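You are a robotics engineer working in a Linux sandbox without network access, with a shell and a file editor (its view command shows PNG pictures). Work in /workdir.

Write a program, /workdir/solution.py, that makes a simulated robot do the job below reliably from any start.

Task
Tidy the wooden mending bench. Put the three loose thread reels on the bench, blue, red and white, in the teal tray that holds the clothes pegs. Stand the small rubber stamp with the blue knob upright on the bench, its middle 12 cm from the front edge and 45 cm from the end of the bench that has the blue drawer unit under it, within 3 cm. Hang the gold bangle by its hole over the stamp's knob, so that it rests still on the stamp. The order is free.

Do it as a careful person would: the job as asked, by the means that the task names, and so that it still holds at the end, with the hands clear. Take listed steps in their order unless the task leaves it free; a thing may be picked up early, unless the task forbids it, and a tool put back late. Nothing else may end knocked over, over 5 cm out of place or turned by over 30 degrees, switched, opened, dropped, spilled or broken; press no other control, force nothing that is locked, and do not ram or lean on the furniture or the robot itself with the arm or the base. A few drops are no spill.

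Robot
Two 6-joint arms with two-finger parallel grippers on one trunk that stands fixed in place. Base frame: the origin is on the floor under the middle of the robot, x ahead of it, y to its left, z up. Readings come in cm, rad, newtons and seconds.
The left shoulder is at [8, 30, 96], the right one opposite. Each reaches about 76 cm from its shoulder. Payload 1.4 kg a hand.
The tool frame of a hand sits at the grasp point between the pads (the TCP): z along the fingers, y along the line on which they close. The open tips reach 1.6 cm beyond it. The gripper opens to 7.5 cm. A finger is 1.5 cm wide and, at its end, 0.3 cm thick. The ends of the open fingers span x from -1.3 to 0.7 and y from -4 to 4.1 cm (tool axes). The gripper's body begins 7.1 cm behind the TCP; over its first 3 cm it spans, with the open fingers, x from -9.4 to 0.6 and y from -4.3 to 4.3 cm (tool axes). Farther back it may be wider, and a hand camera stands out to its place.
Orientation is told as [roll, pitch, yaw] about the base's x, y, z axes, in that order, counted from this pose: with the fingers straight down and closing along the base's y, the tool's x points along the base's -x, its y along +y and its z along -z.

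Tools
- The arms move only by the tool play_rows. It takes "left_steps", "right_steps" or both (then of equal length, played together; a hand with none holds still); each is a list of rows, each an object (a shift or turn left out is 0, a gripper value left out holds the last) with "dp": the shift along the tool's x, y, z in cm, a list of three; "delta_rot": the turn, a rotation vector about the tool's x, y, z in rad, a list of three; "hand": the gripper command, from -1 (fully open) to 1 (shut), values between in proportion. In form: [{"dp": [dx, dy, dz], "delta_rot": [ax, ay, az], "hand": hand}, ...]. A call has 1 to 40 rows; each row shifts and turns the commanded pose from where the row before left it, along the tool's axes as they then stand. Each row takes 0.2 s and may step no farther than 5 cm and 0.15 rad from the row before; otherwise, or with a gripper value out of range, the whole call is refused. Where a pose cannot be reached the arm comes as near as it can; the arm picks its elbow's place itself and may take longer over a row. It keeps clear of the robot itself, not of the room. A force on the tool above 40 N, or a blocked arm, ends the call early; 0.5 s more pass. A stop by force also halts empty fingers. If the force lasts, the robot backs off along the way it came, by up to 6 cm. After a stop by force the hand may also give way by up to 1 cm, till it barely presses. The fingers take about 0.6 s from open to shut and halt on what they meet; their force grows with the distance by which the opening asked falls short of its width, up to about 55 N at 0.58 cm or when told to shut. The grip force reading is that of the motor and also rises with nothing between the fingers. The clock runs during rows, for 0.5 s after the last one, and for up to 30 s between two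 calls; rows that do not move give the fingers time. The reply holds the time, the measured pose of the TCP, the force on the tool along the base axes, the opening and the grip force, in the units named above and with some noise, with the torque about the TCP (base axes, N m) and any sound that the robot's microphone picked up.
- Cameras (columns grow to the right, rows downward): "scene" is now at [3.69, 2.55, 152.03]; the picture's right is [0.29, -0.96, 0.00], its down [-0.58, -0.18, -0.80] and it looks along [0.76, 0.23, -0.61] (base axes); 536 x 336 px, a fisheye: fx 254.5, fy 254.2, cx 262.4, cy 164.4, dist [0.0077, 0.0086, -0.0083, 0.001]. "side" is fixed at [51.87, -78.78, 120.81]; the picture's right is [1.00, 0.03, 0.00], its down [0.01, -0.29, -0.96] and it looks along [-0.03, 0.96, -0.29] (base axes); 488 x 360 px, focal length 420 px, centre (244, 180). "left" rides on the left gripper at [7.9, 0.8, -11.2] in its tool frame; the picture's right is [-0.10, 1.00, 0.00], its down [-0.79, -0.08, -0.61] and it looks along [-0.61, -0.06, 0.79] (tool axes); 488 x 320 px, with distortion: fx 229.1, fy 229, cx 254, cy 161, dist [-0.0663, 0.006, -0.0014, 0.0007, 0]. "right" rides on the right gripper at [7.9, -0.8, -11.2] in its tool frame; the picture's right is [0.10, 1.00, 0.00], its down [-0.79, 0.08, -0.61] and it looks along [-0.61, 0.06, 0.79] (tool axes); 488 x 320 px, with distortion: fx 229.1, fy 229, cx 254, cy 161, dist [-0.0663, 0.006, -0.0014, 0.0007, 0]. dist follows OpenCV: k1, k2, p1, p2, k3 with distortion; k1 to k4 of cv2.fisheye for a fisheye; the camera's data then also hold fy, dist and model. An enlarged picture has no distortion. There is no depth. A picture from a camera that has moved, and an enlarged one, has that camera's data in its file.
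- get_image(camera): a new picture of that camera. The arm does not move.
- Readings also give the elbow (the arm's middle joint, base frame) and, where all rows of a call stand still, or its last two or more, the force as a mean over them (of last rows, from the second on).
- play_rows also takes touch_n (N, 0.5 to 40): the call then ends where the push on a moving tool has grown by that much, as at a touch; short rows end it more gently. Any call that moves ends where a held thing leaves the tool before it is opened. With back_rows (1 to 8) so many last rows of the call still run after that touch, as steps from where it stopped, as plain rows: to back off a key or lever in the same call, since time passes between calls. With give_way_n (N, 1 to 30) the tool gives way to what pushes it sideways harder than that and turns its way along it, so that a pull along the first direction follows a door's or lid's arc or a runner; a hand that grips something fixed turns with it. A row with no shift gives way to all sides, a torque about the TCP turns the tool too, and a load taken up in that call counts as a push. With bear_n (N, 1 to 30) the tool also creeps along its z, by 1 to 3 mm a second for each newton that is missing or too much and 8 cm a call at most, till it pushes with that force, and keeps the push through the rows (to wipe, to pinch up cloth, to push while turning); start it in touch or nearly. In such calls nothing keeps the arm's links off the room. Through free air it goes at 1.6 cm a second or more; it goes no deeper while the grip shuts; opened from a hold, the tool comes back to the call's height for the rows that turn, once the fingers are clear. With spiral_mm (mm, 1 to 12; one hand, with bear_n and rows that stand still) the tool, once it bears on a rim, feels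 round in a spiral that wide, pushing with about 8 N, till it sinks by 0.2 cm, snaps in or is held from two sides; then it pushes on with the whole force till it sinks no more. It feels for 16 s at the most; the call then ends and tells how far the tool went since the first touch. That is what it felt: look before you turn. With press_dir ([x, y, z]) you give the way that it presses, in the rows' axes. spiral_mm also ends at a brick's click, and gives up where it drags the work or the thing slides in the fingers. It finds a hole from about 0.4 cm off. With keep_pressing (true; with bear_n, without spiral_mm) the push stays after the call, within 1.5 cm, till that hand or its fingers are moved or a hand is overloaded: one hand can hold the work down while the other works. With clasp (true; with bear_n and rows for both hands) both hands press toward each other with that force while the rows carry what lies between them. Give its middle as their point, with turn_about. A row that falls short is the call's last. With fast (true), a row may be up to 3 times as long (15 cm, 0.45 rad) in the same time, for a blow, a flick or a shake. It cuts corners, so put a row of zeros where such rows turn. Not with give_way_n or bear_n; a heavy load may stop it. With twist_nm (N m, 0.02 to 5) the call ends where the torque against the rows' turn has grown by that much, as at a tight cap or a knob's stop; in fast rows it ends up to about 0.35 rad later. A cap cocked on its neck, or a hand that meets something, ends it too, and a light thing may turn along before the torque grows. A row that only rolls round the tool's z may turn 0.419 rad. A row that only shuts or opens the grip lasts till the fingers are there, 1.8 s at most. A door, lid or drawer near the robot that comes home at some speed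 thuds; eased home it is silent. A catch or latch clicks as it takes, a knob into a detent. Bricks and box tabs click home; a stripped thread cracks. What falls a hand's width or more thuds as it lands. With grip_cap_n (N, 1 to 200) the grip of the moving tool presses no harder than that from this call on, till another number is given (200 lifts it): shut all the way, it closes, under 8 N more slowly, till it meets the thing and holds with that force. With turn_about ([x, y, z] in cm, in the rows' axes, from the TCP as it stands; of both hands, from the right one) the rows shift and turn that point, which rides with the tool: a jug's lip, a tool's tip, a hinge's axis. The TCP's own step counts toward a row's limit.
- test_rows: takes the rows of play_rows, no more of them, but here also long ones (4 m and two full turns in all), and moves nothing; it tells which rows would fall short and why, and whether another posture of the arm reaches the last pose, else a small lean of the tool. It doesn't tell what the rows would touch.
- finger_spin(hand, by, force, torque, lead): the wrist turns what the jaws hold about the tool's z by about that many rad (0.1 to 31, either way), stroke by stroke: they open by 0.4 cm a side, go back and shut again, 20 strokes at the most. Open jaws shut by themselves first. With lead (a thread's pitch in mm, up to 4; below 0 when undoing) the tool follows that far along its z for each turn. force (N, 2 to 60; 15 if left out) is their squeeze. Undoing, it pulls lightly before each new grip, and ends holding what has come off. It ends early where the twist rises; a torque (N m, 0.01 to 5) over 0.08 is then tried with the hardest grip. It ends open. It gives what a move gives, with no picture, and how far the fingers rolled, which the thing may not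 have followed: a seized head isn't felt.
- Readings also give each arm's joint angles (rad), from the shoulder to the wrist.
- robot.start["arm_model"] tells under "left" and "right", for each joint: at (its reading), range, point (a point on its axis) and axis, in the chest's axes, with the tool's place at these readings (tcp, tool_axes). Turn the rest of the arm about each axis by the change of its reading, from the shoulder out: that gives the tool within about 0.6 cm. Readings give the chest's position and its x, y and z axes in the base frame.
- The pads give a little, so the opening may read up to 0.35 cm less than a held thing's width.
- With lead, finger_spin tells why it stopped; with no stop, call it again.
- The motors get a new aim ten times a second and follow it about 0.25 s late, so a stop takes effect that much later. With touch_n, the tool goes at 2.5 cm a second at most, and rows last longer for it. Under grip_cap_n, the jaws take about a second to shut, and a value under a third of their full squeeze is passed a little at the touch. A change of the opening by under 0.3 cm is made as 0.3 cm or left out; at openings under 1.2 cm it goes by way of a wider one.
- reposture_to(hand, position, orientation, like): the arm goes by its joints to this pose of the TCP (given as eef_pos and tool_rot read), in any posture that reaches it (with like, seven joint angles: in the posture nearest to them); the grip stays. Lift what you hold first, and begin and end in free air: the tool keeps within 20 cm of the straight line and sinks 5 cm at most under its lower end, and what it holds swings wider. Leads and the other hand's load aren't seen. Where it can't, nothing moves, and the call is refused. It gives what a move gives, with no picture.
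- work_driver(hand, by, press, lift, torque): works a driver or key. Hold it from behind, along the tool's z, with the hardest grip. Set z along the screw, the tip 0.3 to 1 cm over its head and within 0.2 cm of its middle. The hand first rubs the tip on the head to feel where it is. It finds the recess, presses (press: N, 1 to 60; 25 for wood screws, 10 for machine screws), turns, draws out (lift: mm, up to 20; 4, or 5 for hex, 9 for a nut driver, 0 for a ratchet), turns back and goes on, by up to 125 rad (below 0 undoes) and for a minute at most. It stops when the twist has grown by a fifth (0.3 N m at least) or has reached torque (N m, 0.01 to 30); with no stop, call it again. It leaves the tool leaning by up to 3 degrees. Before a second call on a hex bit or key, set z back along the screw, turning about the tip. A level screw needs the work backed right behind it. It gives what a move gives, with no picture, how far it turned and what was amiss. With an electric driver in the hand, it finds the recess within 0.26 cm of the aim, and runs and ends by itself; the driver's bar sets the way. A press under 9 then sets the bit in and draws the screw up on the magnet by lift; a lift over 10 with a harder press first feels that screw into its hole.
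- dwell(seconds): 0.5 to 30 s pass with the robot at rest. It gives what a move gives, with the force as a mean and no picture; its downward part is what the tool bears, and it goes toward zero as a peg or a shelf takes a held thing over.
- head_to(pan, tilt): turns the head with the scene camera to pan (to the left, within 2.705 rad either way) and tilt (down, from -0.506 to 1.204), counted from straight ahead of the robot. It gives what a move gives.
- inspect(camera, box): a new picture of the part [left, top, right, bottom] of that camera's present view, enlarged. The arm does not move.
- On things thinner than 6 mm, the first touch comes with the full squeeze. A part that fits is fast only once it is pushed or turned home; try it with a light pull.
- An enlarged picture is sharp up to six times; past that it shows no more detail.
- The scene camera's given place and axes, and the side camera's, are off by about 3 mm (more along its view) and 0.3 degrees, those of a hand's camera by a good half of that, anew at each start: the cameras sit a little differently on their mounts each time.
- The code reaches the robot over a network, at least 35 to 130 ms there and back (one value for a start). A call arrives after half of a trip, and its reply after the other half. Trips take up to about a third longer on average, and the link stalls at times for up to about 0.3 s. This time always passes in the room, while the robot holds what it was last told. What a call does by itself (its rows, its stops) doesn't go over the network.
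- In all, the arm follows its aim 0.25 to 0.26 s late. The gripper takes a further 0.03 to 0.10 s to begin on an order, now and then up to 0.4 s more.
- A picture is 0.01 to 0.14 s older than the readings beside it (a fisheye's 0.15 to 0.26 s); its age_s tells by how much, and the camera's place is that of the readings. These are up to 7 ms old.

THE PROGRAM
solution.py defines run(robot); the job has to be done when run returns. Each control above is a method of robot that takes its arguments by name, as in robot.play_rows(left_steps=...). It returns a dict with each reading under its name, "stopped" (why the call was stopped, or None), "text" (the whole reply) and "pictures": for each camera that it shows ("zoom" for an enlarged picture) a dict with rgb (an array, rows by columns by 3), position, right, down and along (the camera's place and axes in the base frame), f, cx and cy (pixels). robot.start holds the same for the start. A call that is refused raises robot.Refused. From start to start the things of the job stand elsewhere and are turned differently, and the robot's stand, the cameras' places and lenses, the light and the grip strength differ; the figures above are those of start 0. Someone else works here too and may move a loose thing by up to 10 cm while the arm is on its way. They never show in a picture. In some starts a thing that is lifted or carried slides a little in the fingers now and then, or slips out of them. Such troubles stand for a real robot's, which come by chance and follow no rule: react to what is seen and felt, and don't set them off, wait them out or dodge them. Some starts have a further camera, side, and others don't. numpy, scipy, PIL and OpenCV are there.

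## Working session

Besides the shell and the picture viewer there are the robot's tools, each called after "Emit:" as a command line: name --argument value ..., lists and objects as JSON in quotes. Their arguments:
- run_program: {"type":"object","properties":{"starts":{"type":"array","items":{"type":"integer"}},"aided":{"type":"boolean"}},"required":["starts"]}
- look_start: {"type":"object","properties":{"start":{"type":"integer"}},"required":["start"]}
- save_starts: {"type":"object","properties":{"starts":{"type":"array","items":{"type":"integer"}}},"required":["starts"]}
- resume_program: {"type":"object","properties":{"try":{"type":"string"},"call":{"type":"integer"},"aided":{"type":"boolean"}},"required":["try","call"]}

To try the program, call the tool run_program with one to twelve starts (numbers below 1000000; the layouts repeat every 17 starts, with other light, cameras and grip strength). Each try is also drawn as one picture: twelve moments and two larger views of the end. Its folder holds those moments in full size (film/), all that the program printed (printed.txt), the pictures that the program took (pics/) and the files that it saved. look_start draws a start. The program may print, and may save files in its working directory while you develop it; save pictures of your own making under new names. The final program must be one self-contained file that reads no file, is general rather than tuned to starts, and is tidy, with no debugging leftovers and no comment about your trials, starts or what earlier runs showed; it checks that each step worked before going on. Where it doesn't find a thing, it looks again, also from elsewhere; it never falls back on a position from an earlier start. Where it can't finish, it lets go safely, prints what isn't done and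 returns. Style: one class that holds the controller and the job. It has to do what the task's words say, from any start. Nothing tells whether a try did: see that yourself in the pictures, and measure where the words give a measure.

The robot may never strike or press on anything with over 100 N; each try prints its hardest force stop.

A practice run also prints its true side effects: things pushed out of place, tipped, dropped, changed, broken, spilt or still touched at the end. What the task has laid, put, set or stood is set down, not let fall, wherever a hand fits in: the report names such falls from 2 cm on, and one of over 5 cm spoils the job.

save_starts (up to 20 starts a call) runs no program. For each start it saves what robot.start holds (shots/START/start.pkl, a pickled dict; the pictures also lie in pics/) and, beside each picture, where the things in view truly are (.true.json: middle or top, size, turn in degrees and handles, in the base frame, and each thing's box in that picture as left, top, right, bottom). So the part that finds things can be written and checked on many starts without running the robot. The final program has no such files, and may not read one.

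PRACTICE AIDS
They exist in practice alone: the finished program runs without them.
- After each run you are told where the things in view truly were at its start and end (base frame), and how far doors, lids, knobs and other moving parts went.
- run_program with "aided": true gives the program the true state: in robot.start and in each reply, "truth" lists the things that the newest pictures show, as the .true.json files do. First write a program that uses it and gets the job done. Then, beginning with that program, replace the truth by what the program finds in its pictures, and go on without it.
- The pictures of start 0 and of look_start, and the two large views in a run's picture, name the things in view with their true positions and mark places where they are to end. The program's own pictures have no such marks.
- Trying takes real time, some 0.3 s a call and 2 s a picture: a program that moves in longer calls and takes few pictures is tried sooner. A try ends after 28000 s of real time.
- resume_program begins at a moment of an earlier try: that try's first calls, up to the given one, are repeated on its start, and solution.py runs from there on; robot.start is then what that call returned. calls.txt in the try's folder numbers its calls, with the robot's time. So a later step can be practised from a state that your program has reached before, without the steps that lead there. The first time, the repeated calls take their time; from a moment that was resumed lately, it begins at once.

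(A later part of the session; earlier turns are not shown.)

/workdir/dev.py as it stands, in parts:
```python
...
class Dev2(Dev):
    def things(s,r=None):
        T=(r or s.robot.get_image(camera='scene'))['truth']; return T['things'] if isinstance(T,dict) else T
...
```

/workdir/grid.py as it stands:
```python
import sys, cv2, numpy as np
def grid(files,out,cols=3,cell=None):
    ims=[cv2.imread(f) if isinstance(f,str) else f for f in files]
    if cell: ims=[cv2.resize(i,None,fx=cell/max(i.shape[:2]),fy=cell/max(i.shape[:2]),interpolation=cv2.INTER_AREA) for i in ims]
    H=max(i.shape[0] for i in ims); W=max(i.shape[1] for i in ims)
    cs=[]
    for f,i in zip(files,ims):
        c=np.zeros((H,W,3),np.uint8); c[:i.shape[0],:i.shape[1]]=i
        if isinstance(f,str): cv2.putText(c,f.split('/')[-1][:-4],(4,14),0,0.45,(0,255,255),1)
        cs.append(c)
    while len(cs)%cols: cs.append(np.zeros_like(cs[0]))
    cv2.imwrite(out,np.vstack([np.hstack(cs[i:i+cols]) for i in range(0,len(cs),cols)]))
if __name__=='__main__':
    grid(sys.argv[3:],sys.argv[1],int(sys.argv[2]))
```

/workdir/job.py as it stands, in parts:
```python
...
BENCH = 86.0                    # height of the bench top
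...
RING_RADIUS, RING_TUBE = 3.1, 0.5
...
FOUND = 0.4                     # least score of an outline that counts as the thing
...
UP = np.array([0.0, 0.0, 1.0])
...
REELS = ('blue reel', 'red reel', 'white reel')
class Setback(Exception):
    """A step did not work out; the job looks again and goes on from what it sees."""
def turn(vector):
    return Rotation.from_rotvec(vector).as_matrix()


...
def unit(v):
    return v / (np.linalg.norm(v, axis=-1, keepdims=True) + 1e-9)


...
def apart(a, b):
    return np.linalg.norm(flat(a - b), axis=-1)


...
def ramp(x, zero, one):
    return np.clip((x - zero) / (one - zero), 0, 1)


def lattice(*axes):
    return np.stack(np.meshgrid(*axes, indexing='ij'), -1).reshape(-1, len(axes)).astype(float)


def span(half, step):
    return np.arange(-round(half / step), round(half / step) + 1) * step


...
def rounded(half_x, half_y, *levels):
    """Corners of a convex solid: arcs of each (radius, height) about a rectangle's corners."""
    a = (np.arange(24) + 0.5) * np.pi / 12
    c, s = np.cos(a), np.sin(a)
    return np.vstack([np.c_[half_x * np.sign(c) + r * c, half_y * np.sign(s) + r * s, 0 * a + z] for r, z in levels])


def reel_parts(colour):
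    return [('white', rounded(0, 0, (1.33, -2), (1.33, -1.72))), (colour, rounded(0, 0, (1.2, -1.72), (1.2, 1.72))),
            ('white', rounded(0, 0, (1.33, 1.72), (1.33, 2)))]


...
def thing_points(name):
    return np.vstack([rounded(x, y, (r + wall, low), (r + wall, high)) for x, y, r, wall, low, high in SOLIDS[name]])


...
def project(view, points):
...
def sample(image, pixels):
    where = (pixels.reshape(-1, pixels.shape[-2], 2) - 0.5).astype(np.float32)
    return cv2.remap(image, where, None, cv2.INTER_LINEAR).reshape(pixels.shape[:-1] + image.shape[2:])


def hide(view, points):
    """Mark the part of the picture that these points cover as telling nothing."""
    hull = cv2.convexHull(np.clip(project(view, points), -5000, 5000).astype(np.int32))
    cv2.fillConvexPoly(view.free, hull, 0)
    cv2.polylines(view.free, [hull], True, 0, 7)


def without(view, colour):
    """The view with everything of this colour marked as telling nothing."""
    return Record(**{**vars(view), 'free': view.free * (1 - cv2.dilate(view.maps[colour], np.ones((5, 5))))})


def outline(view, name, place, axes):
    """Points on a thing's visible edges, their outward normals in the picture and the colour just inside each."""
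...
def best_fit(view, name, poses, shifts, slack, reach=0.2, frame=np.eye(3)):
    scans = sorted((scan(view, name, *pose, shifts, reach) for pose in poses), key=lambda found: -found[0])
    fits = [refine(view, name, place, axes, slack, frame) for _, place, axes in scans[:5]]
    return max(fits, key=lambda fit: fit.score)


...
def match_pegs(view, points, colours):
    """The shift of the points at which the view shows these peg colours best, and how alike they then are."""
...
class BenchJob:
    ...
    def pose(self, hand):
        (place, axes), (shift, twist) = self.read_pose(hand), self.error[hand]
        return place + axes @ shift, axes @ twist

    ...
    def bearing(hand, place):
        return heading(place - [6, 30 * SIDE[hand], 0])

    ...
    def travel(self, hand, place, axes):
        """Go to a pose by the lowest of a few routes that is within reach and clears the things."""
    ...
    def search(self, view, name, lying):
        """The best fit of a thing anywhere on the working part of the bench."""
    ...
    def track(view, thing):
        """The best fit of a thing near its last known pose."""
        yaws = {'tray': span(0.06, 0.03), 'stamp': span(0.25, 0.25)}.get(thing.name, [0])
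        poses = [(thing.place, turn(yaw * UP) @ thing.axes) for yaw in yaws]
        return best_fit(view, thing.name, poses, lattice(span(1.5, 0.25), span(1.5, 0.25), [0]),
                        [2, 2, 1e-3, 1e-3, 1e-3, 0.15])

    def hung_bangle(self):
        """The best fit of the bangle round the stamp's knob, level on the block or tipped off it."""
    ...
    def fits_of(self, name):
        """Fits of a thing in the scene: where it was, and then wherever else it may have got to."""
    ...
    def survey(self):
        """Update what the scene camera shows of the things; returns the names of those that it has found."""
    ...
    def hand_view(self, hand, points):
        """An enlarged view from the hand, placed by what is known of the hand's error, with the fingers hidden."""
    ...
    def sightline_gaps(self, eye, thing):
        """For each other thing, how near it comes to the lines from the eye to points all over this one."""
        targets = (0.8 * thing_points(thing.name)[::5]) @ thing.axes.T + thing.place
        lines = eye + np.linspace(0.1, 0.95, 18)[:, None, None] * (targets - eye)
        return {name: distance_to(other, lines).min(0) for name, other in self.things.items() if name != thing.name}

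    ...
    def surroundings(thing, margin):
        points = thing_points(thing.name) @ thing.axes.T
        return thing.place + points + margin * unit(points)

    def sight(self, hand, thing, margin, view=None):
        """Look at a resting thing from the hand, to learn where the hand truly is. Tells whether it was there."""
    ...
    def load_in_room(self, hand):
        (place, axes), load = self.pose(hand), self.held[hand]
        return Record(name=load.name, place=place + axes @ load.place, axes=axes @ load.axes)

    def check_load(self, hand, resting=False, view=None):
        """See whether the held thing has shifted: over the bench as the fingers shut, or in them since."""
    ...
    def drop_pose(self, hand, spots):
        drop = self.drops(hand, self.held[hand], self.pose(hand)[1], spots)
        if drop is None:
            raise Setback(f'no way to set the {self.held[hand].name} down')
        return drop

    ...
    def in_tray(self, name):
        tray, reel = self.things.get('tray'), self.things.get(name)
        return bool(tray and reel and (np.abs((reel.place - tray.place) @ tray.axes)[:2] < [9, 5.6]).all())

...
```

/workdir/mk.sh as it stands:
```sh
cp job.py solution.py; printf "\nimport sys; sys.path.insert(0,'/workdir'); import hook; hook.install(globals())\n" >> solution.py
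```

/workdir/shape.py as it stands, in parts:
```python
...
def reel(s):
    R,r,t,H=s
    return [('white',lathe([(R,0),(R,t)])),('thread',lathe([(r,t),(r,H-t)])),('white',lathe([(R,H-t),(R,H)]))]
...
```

View /workdir/v/a.png

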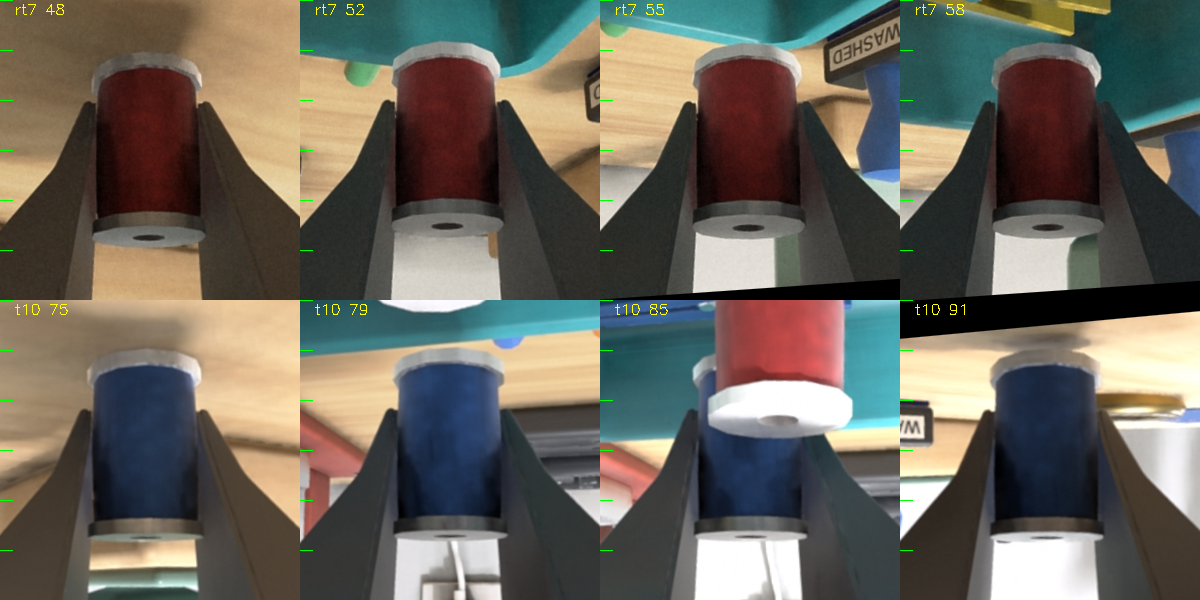

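```bash
cd /workdir && cat > ed.py <<'E'
class Ed:
    def __init__(e,f='/workdir/job.py'): e.f=f; e.s=open(f).read()
    def rep(e,a,b,n=1):
        assert e.s.count(a)==n,(e.s.count(a),a); e.s=e.s.replace(a,b)
    def cut(e,a,b,new):
        assert e.s.count(a)==1,(e.s.count(a),a); i=e.s.index(a); j=e.s.index(b,i); e.s=e.s[:i]+new+e.s[j:]
    def save(e): open(e.f,'w').write(e.s)
E
python - <<'E'
from ed import Ed
e=Ed(); rep,cut=e.rep,e.cut
cut("def reel_parts","# What the cameras see",'''def reel_parts(colour):
    foot = [('hole', rounded(0, 0, (0.38, -2))), ('white', rounded(0, 0, (1.33, -2), (1.33, -1.72)))]
    head = [(kind, corners * [1, 1, -1]) for kind, corners in foot[::-1]]
    return foot + [(colour, rounded(0, 0, (1.2, -1.72), (1.2, 1.72)))] + head


''')
rep("""        'yellow': ramp""","""        'hole': ramp(light - cv2.blur(view.light, (21, 21)), 0, -0.3),
        'yellow': ramp""")
rep("""        score *= ramp(fill, 0, 0.4)""","""        score *= ramp(fill, 0, 0.4)""")
rep("""fill = ((sample(view.maps[name.split()[0]], thread) * shown).sum() + 0.5) / (shown.sum() + 1)""","""fill = (sample(view.maps[name.split()[0]], thread) * shown).sum() / max(shown.sum(), 2)""")
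cut("def without(","def outline(",'''def without(view, colour=None, things=()):
    """The view with everything of this colour, and these things, marked as telling nothing."""
    view = Record(**{**vars(view), 'free': view.free.copy()})
    if colour:
        view.free *= 1 - cv2.dilate(view.maps[colour], np.ones((5, 5)))
    for thing in things:
        hide(view, surroundings(thing, 0.1))
    return view


''')
cut("    @staticmethod\n    def surroundings","    def sight(",'''    def unhidden(self, view, thing):
        """The view without whatever stands in front of this thing."""
        gaps = self.sightline_gaps(view.position, thing)
        blocking = [self.things[name] for name in gaps if gaps[name].min() < 0.5]
        around = [other for other in blocking if apart(other.place, thing.place) < 2 or self.holds(other, thing)]
        return without(view, 'blue' if thing.name == 'bangle' else None,
                       [other for other in blocking if all(other is not skip for skip in around)])

''')
rep("def distance_to(",'''def surroundings(thing, margin):
    points = thing_points(thing.name) @ thing.axes.T
    return thing.place + points + margin * unit(points)


def distance_to(''')
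e.s=e.s.replace("self.surroundings(","surroundings(")
cut("    def unhidden(","    def sight(",'''    def unhidden(self, view, thing):
        """The view without whatever stands in front of this thing."""
        blocking = [self.things[name] for name, gaps in self.sightline_gaps(view.position, thing).items()
                    if gaps.min() < 0.5 and not nested(self.things[name], thing)]
        return without(view, 'blue' if thing.name == 'bangle' else None, blocking)

''')
rep("def upright(thing):",'''def nested(a, b):
    """Whether one thing is in or round the other: a reel in the tray, or the stamp in the bangle."""
    if a.name == 'tray' or b.name == 'tray':
        axes = a.axes if a.name == 'tray' else b.axes
        return bool((np.abs((a.place - b.place) @ axes)[:2] < [9, 5.6]).all())
    return {a.name, b.name} == {'stamp', 'bangle'} and apart(a.place, b.place) < RING_RADIUS - RING_TUBE


def upright(thing):''')
rep("""        tray, reel = self.things.get('tray'), self.things.get(name)
        return bool(tray and reel and (np.abs((reel.place - tray.place) @ tray.axes)[:2] < [9, 5.6]).all())""",
"""        return {'tray', name} <= self.things.keys() and nested(self.things['tray'], self.things[name])""")
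cut("        if view is None:\n            view = self.hand_view(hand, surroundings(thing, margin","        ray = unit(thing.place - view.position)",
"""        view = self.unhidden(view or self.hand_view(hand, surroundings(thing, margin + 0.7)), thing)
""")
rep("""        seen = best_fit(without(view, 'blue') if thing.name == 'bangle' else view, thing.name,
                        [(thing.place, thing.axes)], shifts @ [across, np.cross(ray, across), ray], [2] * 3 + [0.07] * 3)
""","""        shifts = shifts @ [across, np.cross(ray, across), ray]
        seen = best_fit(view, thing.name, [(thing.place, thing.axes)], shifts, [2] * 3 + [0.07] * 3)
""")
cut("        view = self.hand_view(hand, marks)","        if alike < 0.45",'''        reels = [self.things[name] for name in REELS if self.in_tray(name)] + [self.load_in_room(hand)]
        view = without(self.hand_view(hand, marks), things=reels)
        at_rim = marks + (view.position - marks) * (RIM - marks[0, 2]) / max(view.position[2] - marks[0, 2], 0.1)
        shown = (np.abs((at_rim - tray.place) @ tray.axes)[:, :2] < [9.4, 5.9]).all(1)
        if shown.mean() < 0.15:
            return
        shift, alike = match_pegs(view, marks[shown], self.pegs.colours[shown])
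''')
rep("PEG_TOP = BENCH + 1.4\n","PEG_TOP, RIM = BENCH + 1.4, BENCH + 4.0         # heights in the tray\n")
cut("        view = view or self.hand_view(hand, surroundings(load, 2.0))","        if seen.score >= FOUND - 0.1:",'''        view = self.unhidden(view or self.hand_view(hand, surroundings(load, 2.0)), load)
        stays = [(load.place, load.axes)]
        if resting:
            seen = best_fit(view, load.name, stays, lattice(span(0.8, 0.2), span(0.8, 0.2), [0]),
                            [0.1, 0.1, 0.02, 0.005, 0.005, 0.05])
        else:
            seen = best_fit(view, load.name, stays, lattice([0], [0], np.arange(-1.5, 0.5, 0.1)),
                            [0.015, 0.015, 0.1, 0.004, 0.004, 0.004])
            spins = [turn(angle * axes[:, 1]) for angle in span(0.6, 0.15)]
            give = [0.03, 0.005]
            if load.name == 'bangle':               # it can also roll about the part that is held
                spins += [turn(angle * np.cross(axes[:, 1], load.axes[:, 2])) for angle in span(0.6, 0.15)]
                give = [0.1, 0.05]
            poses = [(place + spin @ (load.place - place), spin @ load.axes) for spin in spins]
            swung = best_fit(view, load.name, poses, lattice(span(1.2, 0.2), [0], span(1.2, 0.2)) @ axes.T,
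                             [0.1, give[0], 0.1, give[1], 0.05, give[1]], frame=axes)
            if swung.score > max(1.2 * seen.score + 0.03, FOUND):
                seen = swung
''')
cut("    def fits_of(","    def survey(self):",'''    def fits_of(self, name):
        """Fits of a thing in the scene: where it was, and then wherever else it may have got to."""
        known, stamp = self.things.get(name), self.things.get('stamp')
        may_hang = name == 'bangle' and stamp is not None and upright(stamp)
        hung = may_hang and known and nested(known, stamp)
        if known:
            view = self.unhidden(self.scene, known)
            yield self.hung_bangle() if hung else self.track(view, known)
            if sample(view.free, project(view, outline(view, name, known.place, known.axes)[0])).mean() < 0.6:
                return                              # it is hidden
        others = [thing for other, thing in self.things.items() if other not in (name, 'tray', 'bangle')]
        view = without(self.scene, things=others)
        yield self.search(view, name, lying=False)
        if name in REELS + ('stamp',):
            yield self.search(view, name, lying=True)
        if may_hang and not hung:
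            yield self.hung_bangle()

''')
rep("""                costs += 4 * np.maximum(4.2 - apart(places, other.place), 0) ** 2
            else:
                way = turn(self.bearing('right', other.place) * UP)[:, 0]
                lane = other.place - np.clip((other.place - places) @ way, 0, 18)[:, None] * way
                costs += 0.5 * np.maximum(6 - apart(places, lane), 0)
""","""                lane = other.place + np.clip((places - other.place) @ way, 0, 10)[:, None] * way
                costs += 4 * np.maximum(4.2 - apart(places, other.place), 0) ** 2
                costs += 2 * ramp(apart(places, lane), 3.5, 2)
            else:
                lane = other.place + np.clip((places - other.place) @ way, -18, 0)[:, None] * way
                costs += 0.5 * np.maximum(6 - apart(places, lane), 0)
""")
rep("""            if self.in_tray(other.name):
""","""            way = turn(self.bearing('right', other.place) * UP)[:, 0]
            if self.in_tray(other.name):
""")
rep("- 0.1 * (places - tray.place) @ self.inward","- 0.15 * (places - tray.place) @ self.inward")
cut("        for _ in range(3):\n            drop = self.drop_pose(hand, find_spots(name))","        for rise, tolerance in",'''        drop = self.drop_pose(hand, find_spots(name))
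        for _ in range(3):
            self.travel(hand, drop.place + drop.spot.rise * UP, drop.axes)
            self.survey()
            spots, before = find_spots(name), drop.spot
            for spot in spots:
                spot.cost += 0.5 * (apart(spot.place, before.place) > 1)
            drop = self.drop_pose(hand, spots)
            if apart(drop.spot.place, before.place) <= 1:
                break
        else:
            raise Setback('things keep moving')
''')
e.save()
E
cat > t9.py <<'E'
import pickle,sys,re,time
from job import *
import job
from grid import grid
np.set_printoptions(precision=2,suppress=True,linewidth=200)
class Fake:
    def __init__(s,start): s.start=start; s.next=None
    def inspect(s,**k): return {'pictures':{'zoom':s.next}}
bf=job.best_fit; F=[]
def spy(*a,**k):
    t=bf(*a,**k); F.append(t); return t
job.best_fit=spy
for d in sys.argv[1:]:
    st,c=pickle.load(open(d+'/calls.pkl','rb')); r=Fake(st); J=BenchJob(r); name=None
    for l in open(d+'/log.txt'):
        if l.startswith('PLAN'): name=' '.join(l.split()[1:3])
        m=re.match(r'   load#(\d+) ([\d. ]+) \[(.*?)\]',l)
        if m and name in REELS:
            n=int(m[1]); hand=c[n-1][1]['camera']; J.reading=[x[2] for x in c[:n] if 'left_eef_pos' in x[2]][-1]; r.next=c[n-1][2]['pictures']['zoom']; p,R=J.pose(hand)
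            rest=len(m[2].split())==1; F.clear()
            if rest: J.held={hand:Record(name=name,place=np.array(m[3].split(),float),axes=R.T.copy())}; print()
            J.check_load(hand,resting=rest); print(d[-2:],n,name[:3],' '.join('%.2f'%t.score for t in F),J.held[hand].place,end=' | ')
E
python t9.py runs/010_* runs/009_none 2>&1 | grep -v -E "Trace|File|Error|st,c|~~" | cut -c1-230
```

```text
10 20 red 0.64 [-0.02  0.06  0.6 ] | 10 24 red 0.51 0.58 [-0.02  0.05  0.6 ] | 10 27 red 0.66 0.71 [-0.04  0.05  0.57] | 10 30 red 0.59 0.65 [-0.04  0.04  0.59] | 
10 48 whi 0.47 [0.27 0.07 0.76] | 10 52 whi 0.66 0.66 [0.26 0.07 0.75] | 10 54 whi 0.69 0.68 [0.27 0.08 0.76] | 10 57 whi 0.69 0.74 [0.26 0.07 0.76] | 
10 75 blu 0.50 [ 0.07 -0.14  0.63] | 10 79 blu 0.45 0.44 [ 0.14 -0.14  0.7 ] | 10 82 blu 0.44 0.44 [ 0.15 -0.13  0.71] | 10 85 blu 0.23 0.25 [ 0.15 -0.13  0.71] | 10 91 blu 0.35 0.37 [ 0.05 -0.13  0.65] | 10 94 blu 0.54 0.56 [ 0.1
10 117 blu 0.60 [ 0.03 -0.09  0.83] | 10 121 blu 0.60 0.65 [ 0.06 -0.09  0.88] | 10 124 blu 0.64 0.68 [ 0.06 -0.08  0.88] | 10 127 blu 0.70 0.74 [ 0.07 -0.07  0.9 ] | 
t6 21 red 0.61 [0.1  0.05 0.75] | t6 25 red 0.66 0.71 [0.14 0.05 0.8 ] | t6 28 red 0.64 0.69 [0.12 0.05 0.76] | t6 31 red 0.68 0.74 [0.12 0.05 0.77] | 
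t6 49 whi 0.61 [ 0.35 -0.01  0.43] | t6 53 whi 0.64 0.71 [ 0.35 -0.01  0.43] | t6 56 whi 0.71 0.77 [ 0.35 -0.    0.42] | t6 59 whi 0.71 0.76 [0.37 0.   0.45] | 
t6 79 blu 0.27 [-0.1   0.08  1.  ] | t6 83 blu 0.58 0.68 [0.01 0.07 1.14] | t6 86 blu 0.58 0.68 [0.03 0.06 1.17] | t6 89 blu 0.35 0.44 [0.01 0.06 1.15] | 
t7 21 whi 0.56 [ 0.04 -0.18  0.9 ] | t7 25 whi 0.68 0.68 [ 0.02 -0.19  0.88] | t7 27 whi 0.68 0.62 [ 0.04 -0.19  0.89] | t7 30 whi 0.71 0.65 [ 0.03 -0.19  0.89] | 
t7 48 red 0.64 [-0.08 -0.15  0.71] | t7 52 red 0.67 0.62 [ 0.08 -0.14  0.93] | t7 55 red 0.61 0.54 [ 0.06 -0.14  0.92] | t7 58 red 0.66 0.65 [ 0.06 -0.14  0.91] | 
t7 76 blu 0.60 [ 0.07 -0.14  1.02] | t7 82 blu 0.58 0.63 [ 0.05 -0.14  0.99] | t7 84 blu 0.58 0.63 [ 0.05 -0.14  0.99] | t7 87 blu 0.65 0.69 [ 0.07 -0.14  1.02] | 
t8 20 red 0.73 [ 0.16 -0.13  0.72] | t8 24 red 0.70 0.71 [ 0.14 -0.14  0.69] | t8 27 red 0.69 0.71 [ 0.15 -0.14  0.7 ] | t8 30 red 0.75 0.76 [ 0.16 -0.15  0.72] | 
t8 51 whi 0.61 [0.51 0.28 0.56] | t8 55 whi 0.60 0.50 [0.49 0.28 0.54] | t8 58 whi 0.60 0.60 [0.46 0.28 0.52] | t8 63 whi 0.59 0.52 [0.49 0.28 0.54] | 
```

```bash
cd /workdir && sh mk.sh && python t3.py | grep -E "survey|\[\(" | cut -c1-200
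```

```text
  survey 3.0s
   [('tray', 0.52, [0.84, -1.0]), ('stamp', 0.74, [0.75, -0.32]), ('bangl', 0.73, [0.77, -0.25]), ('blue ', 0.64, [0.72, -0.4]), ('red r', 0.6, [0.6, -0.32]), ('white', 0.66, [0.7, -0.26])] 13.0 [-167
  survey 3.0s
   [('tray', 0.49, [0.1, -0.73]), ('stamp', 0.62, [-0.3, -0.15]), ('bangl', 0.65, [-0.11, -0.23]), ('blue ', 0.6, [-0.11, -0.15]), ('red r', 0.54, [-0.01, -0.11]), ('white', 0.64, [-0.06, -0.13])] 120
  survey 3.0s
   [('tray', 0.55, [0.02, 0.14]), ('stamp', 0.6, [-0.36, 0.4]), ('bangl', 0.68, [-0.2, 0.41]), ('blue ', 0.6, [-0.19, 0.31]), ('red r', 0.56, [-0.24, 0.4]), ('white', 0.66, [-0.24, 0.32])] 55.0 [-127.
  survey 3.1s
   [('tray', 0.57, [-0.31, -0.04]), ('stamp', 0.62, [-0.72, 0.07]), ('bangl', 0.72, [-0.57, -0.03]), ('blue ', 0.6, [-0.48, 0.07]), ('red r', 0.59, [-0.47, 0.04]), ('white', 0.71, [-0.5, 0.09])] 51.0 
  survey 3.1s
   [('tray', 0.63, [0.34, -0.7]), ('stamp', 0.7, [0.0, -0.58]), ('bangl', 0.69, [0.16, -0.62]), ('blue ', 0.63, [0.13, -0.62]), ('red r', 0.53, [0.17, -0.5]), ('white', 0.68, [0.14, -0.55])] 0.0 [179.
  survey 3.3s
   [('tray', 0.57, [0.82, -0.02]), ('stamp', 0.67, [0.34, 0.23]), ('bangl', 0.61, [0.39, 0.18]), ('blue ', 0.62, [0.64, 0.2]), ('red r', 0.55, [0.54, 0.23]), ('white', 0.67, [0.57, 0.23])] 121.0 [-59.
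```

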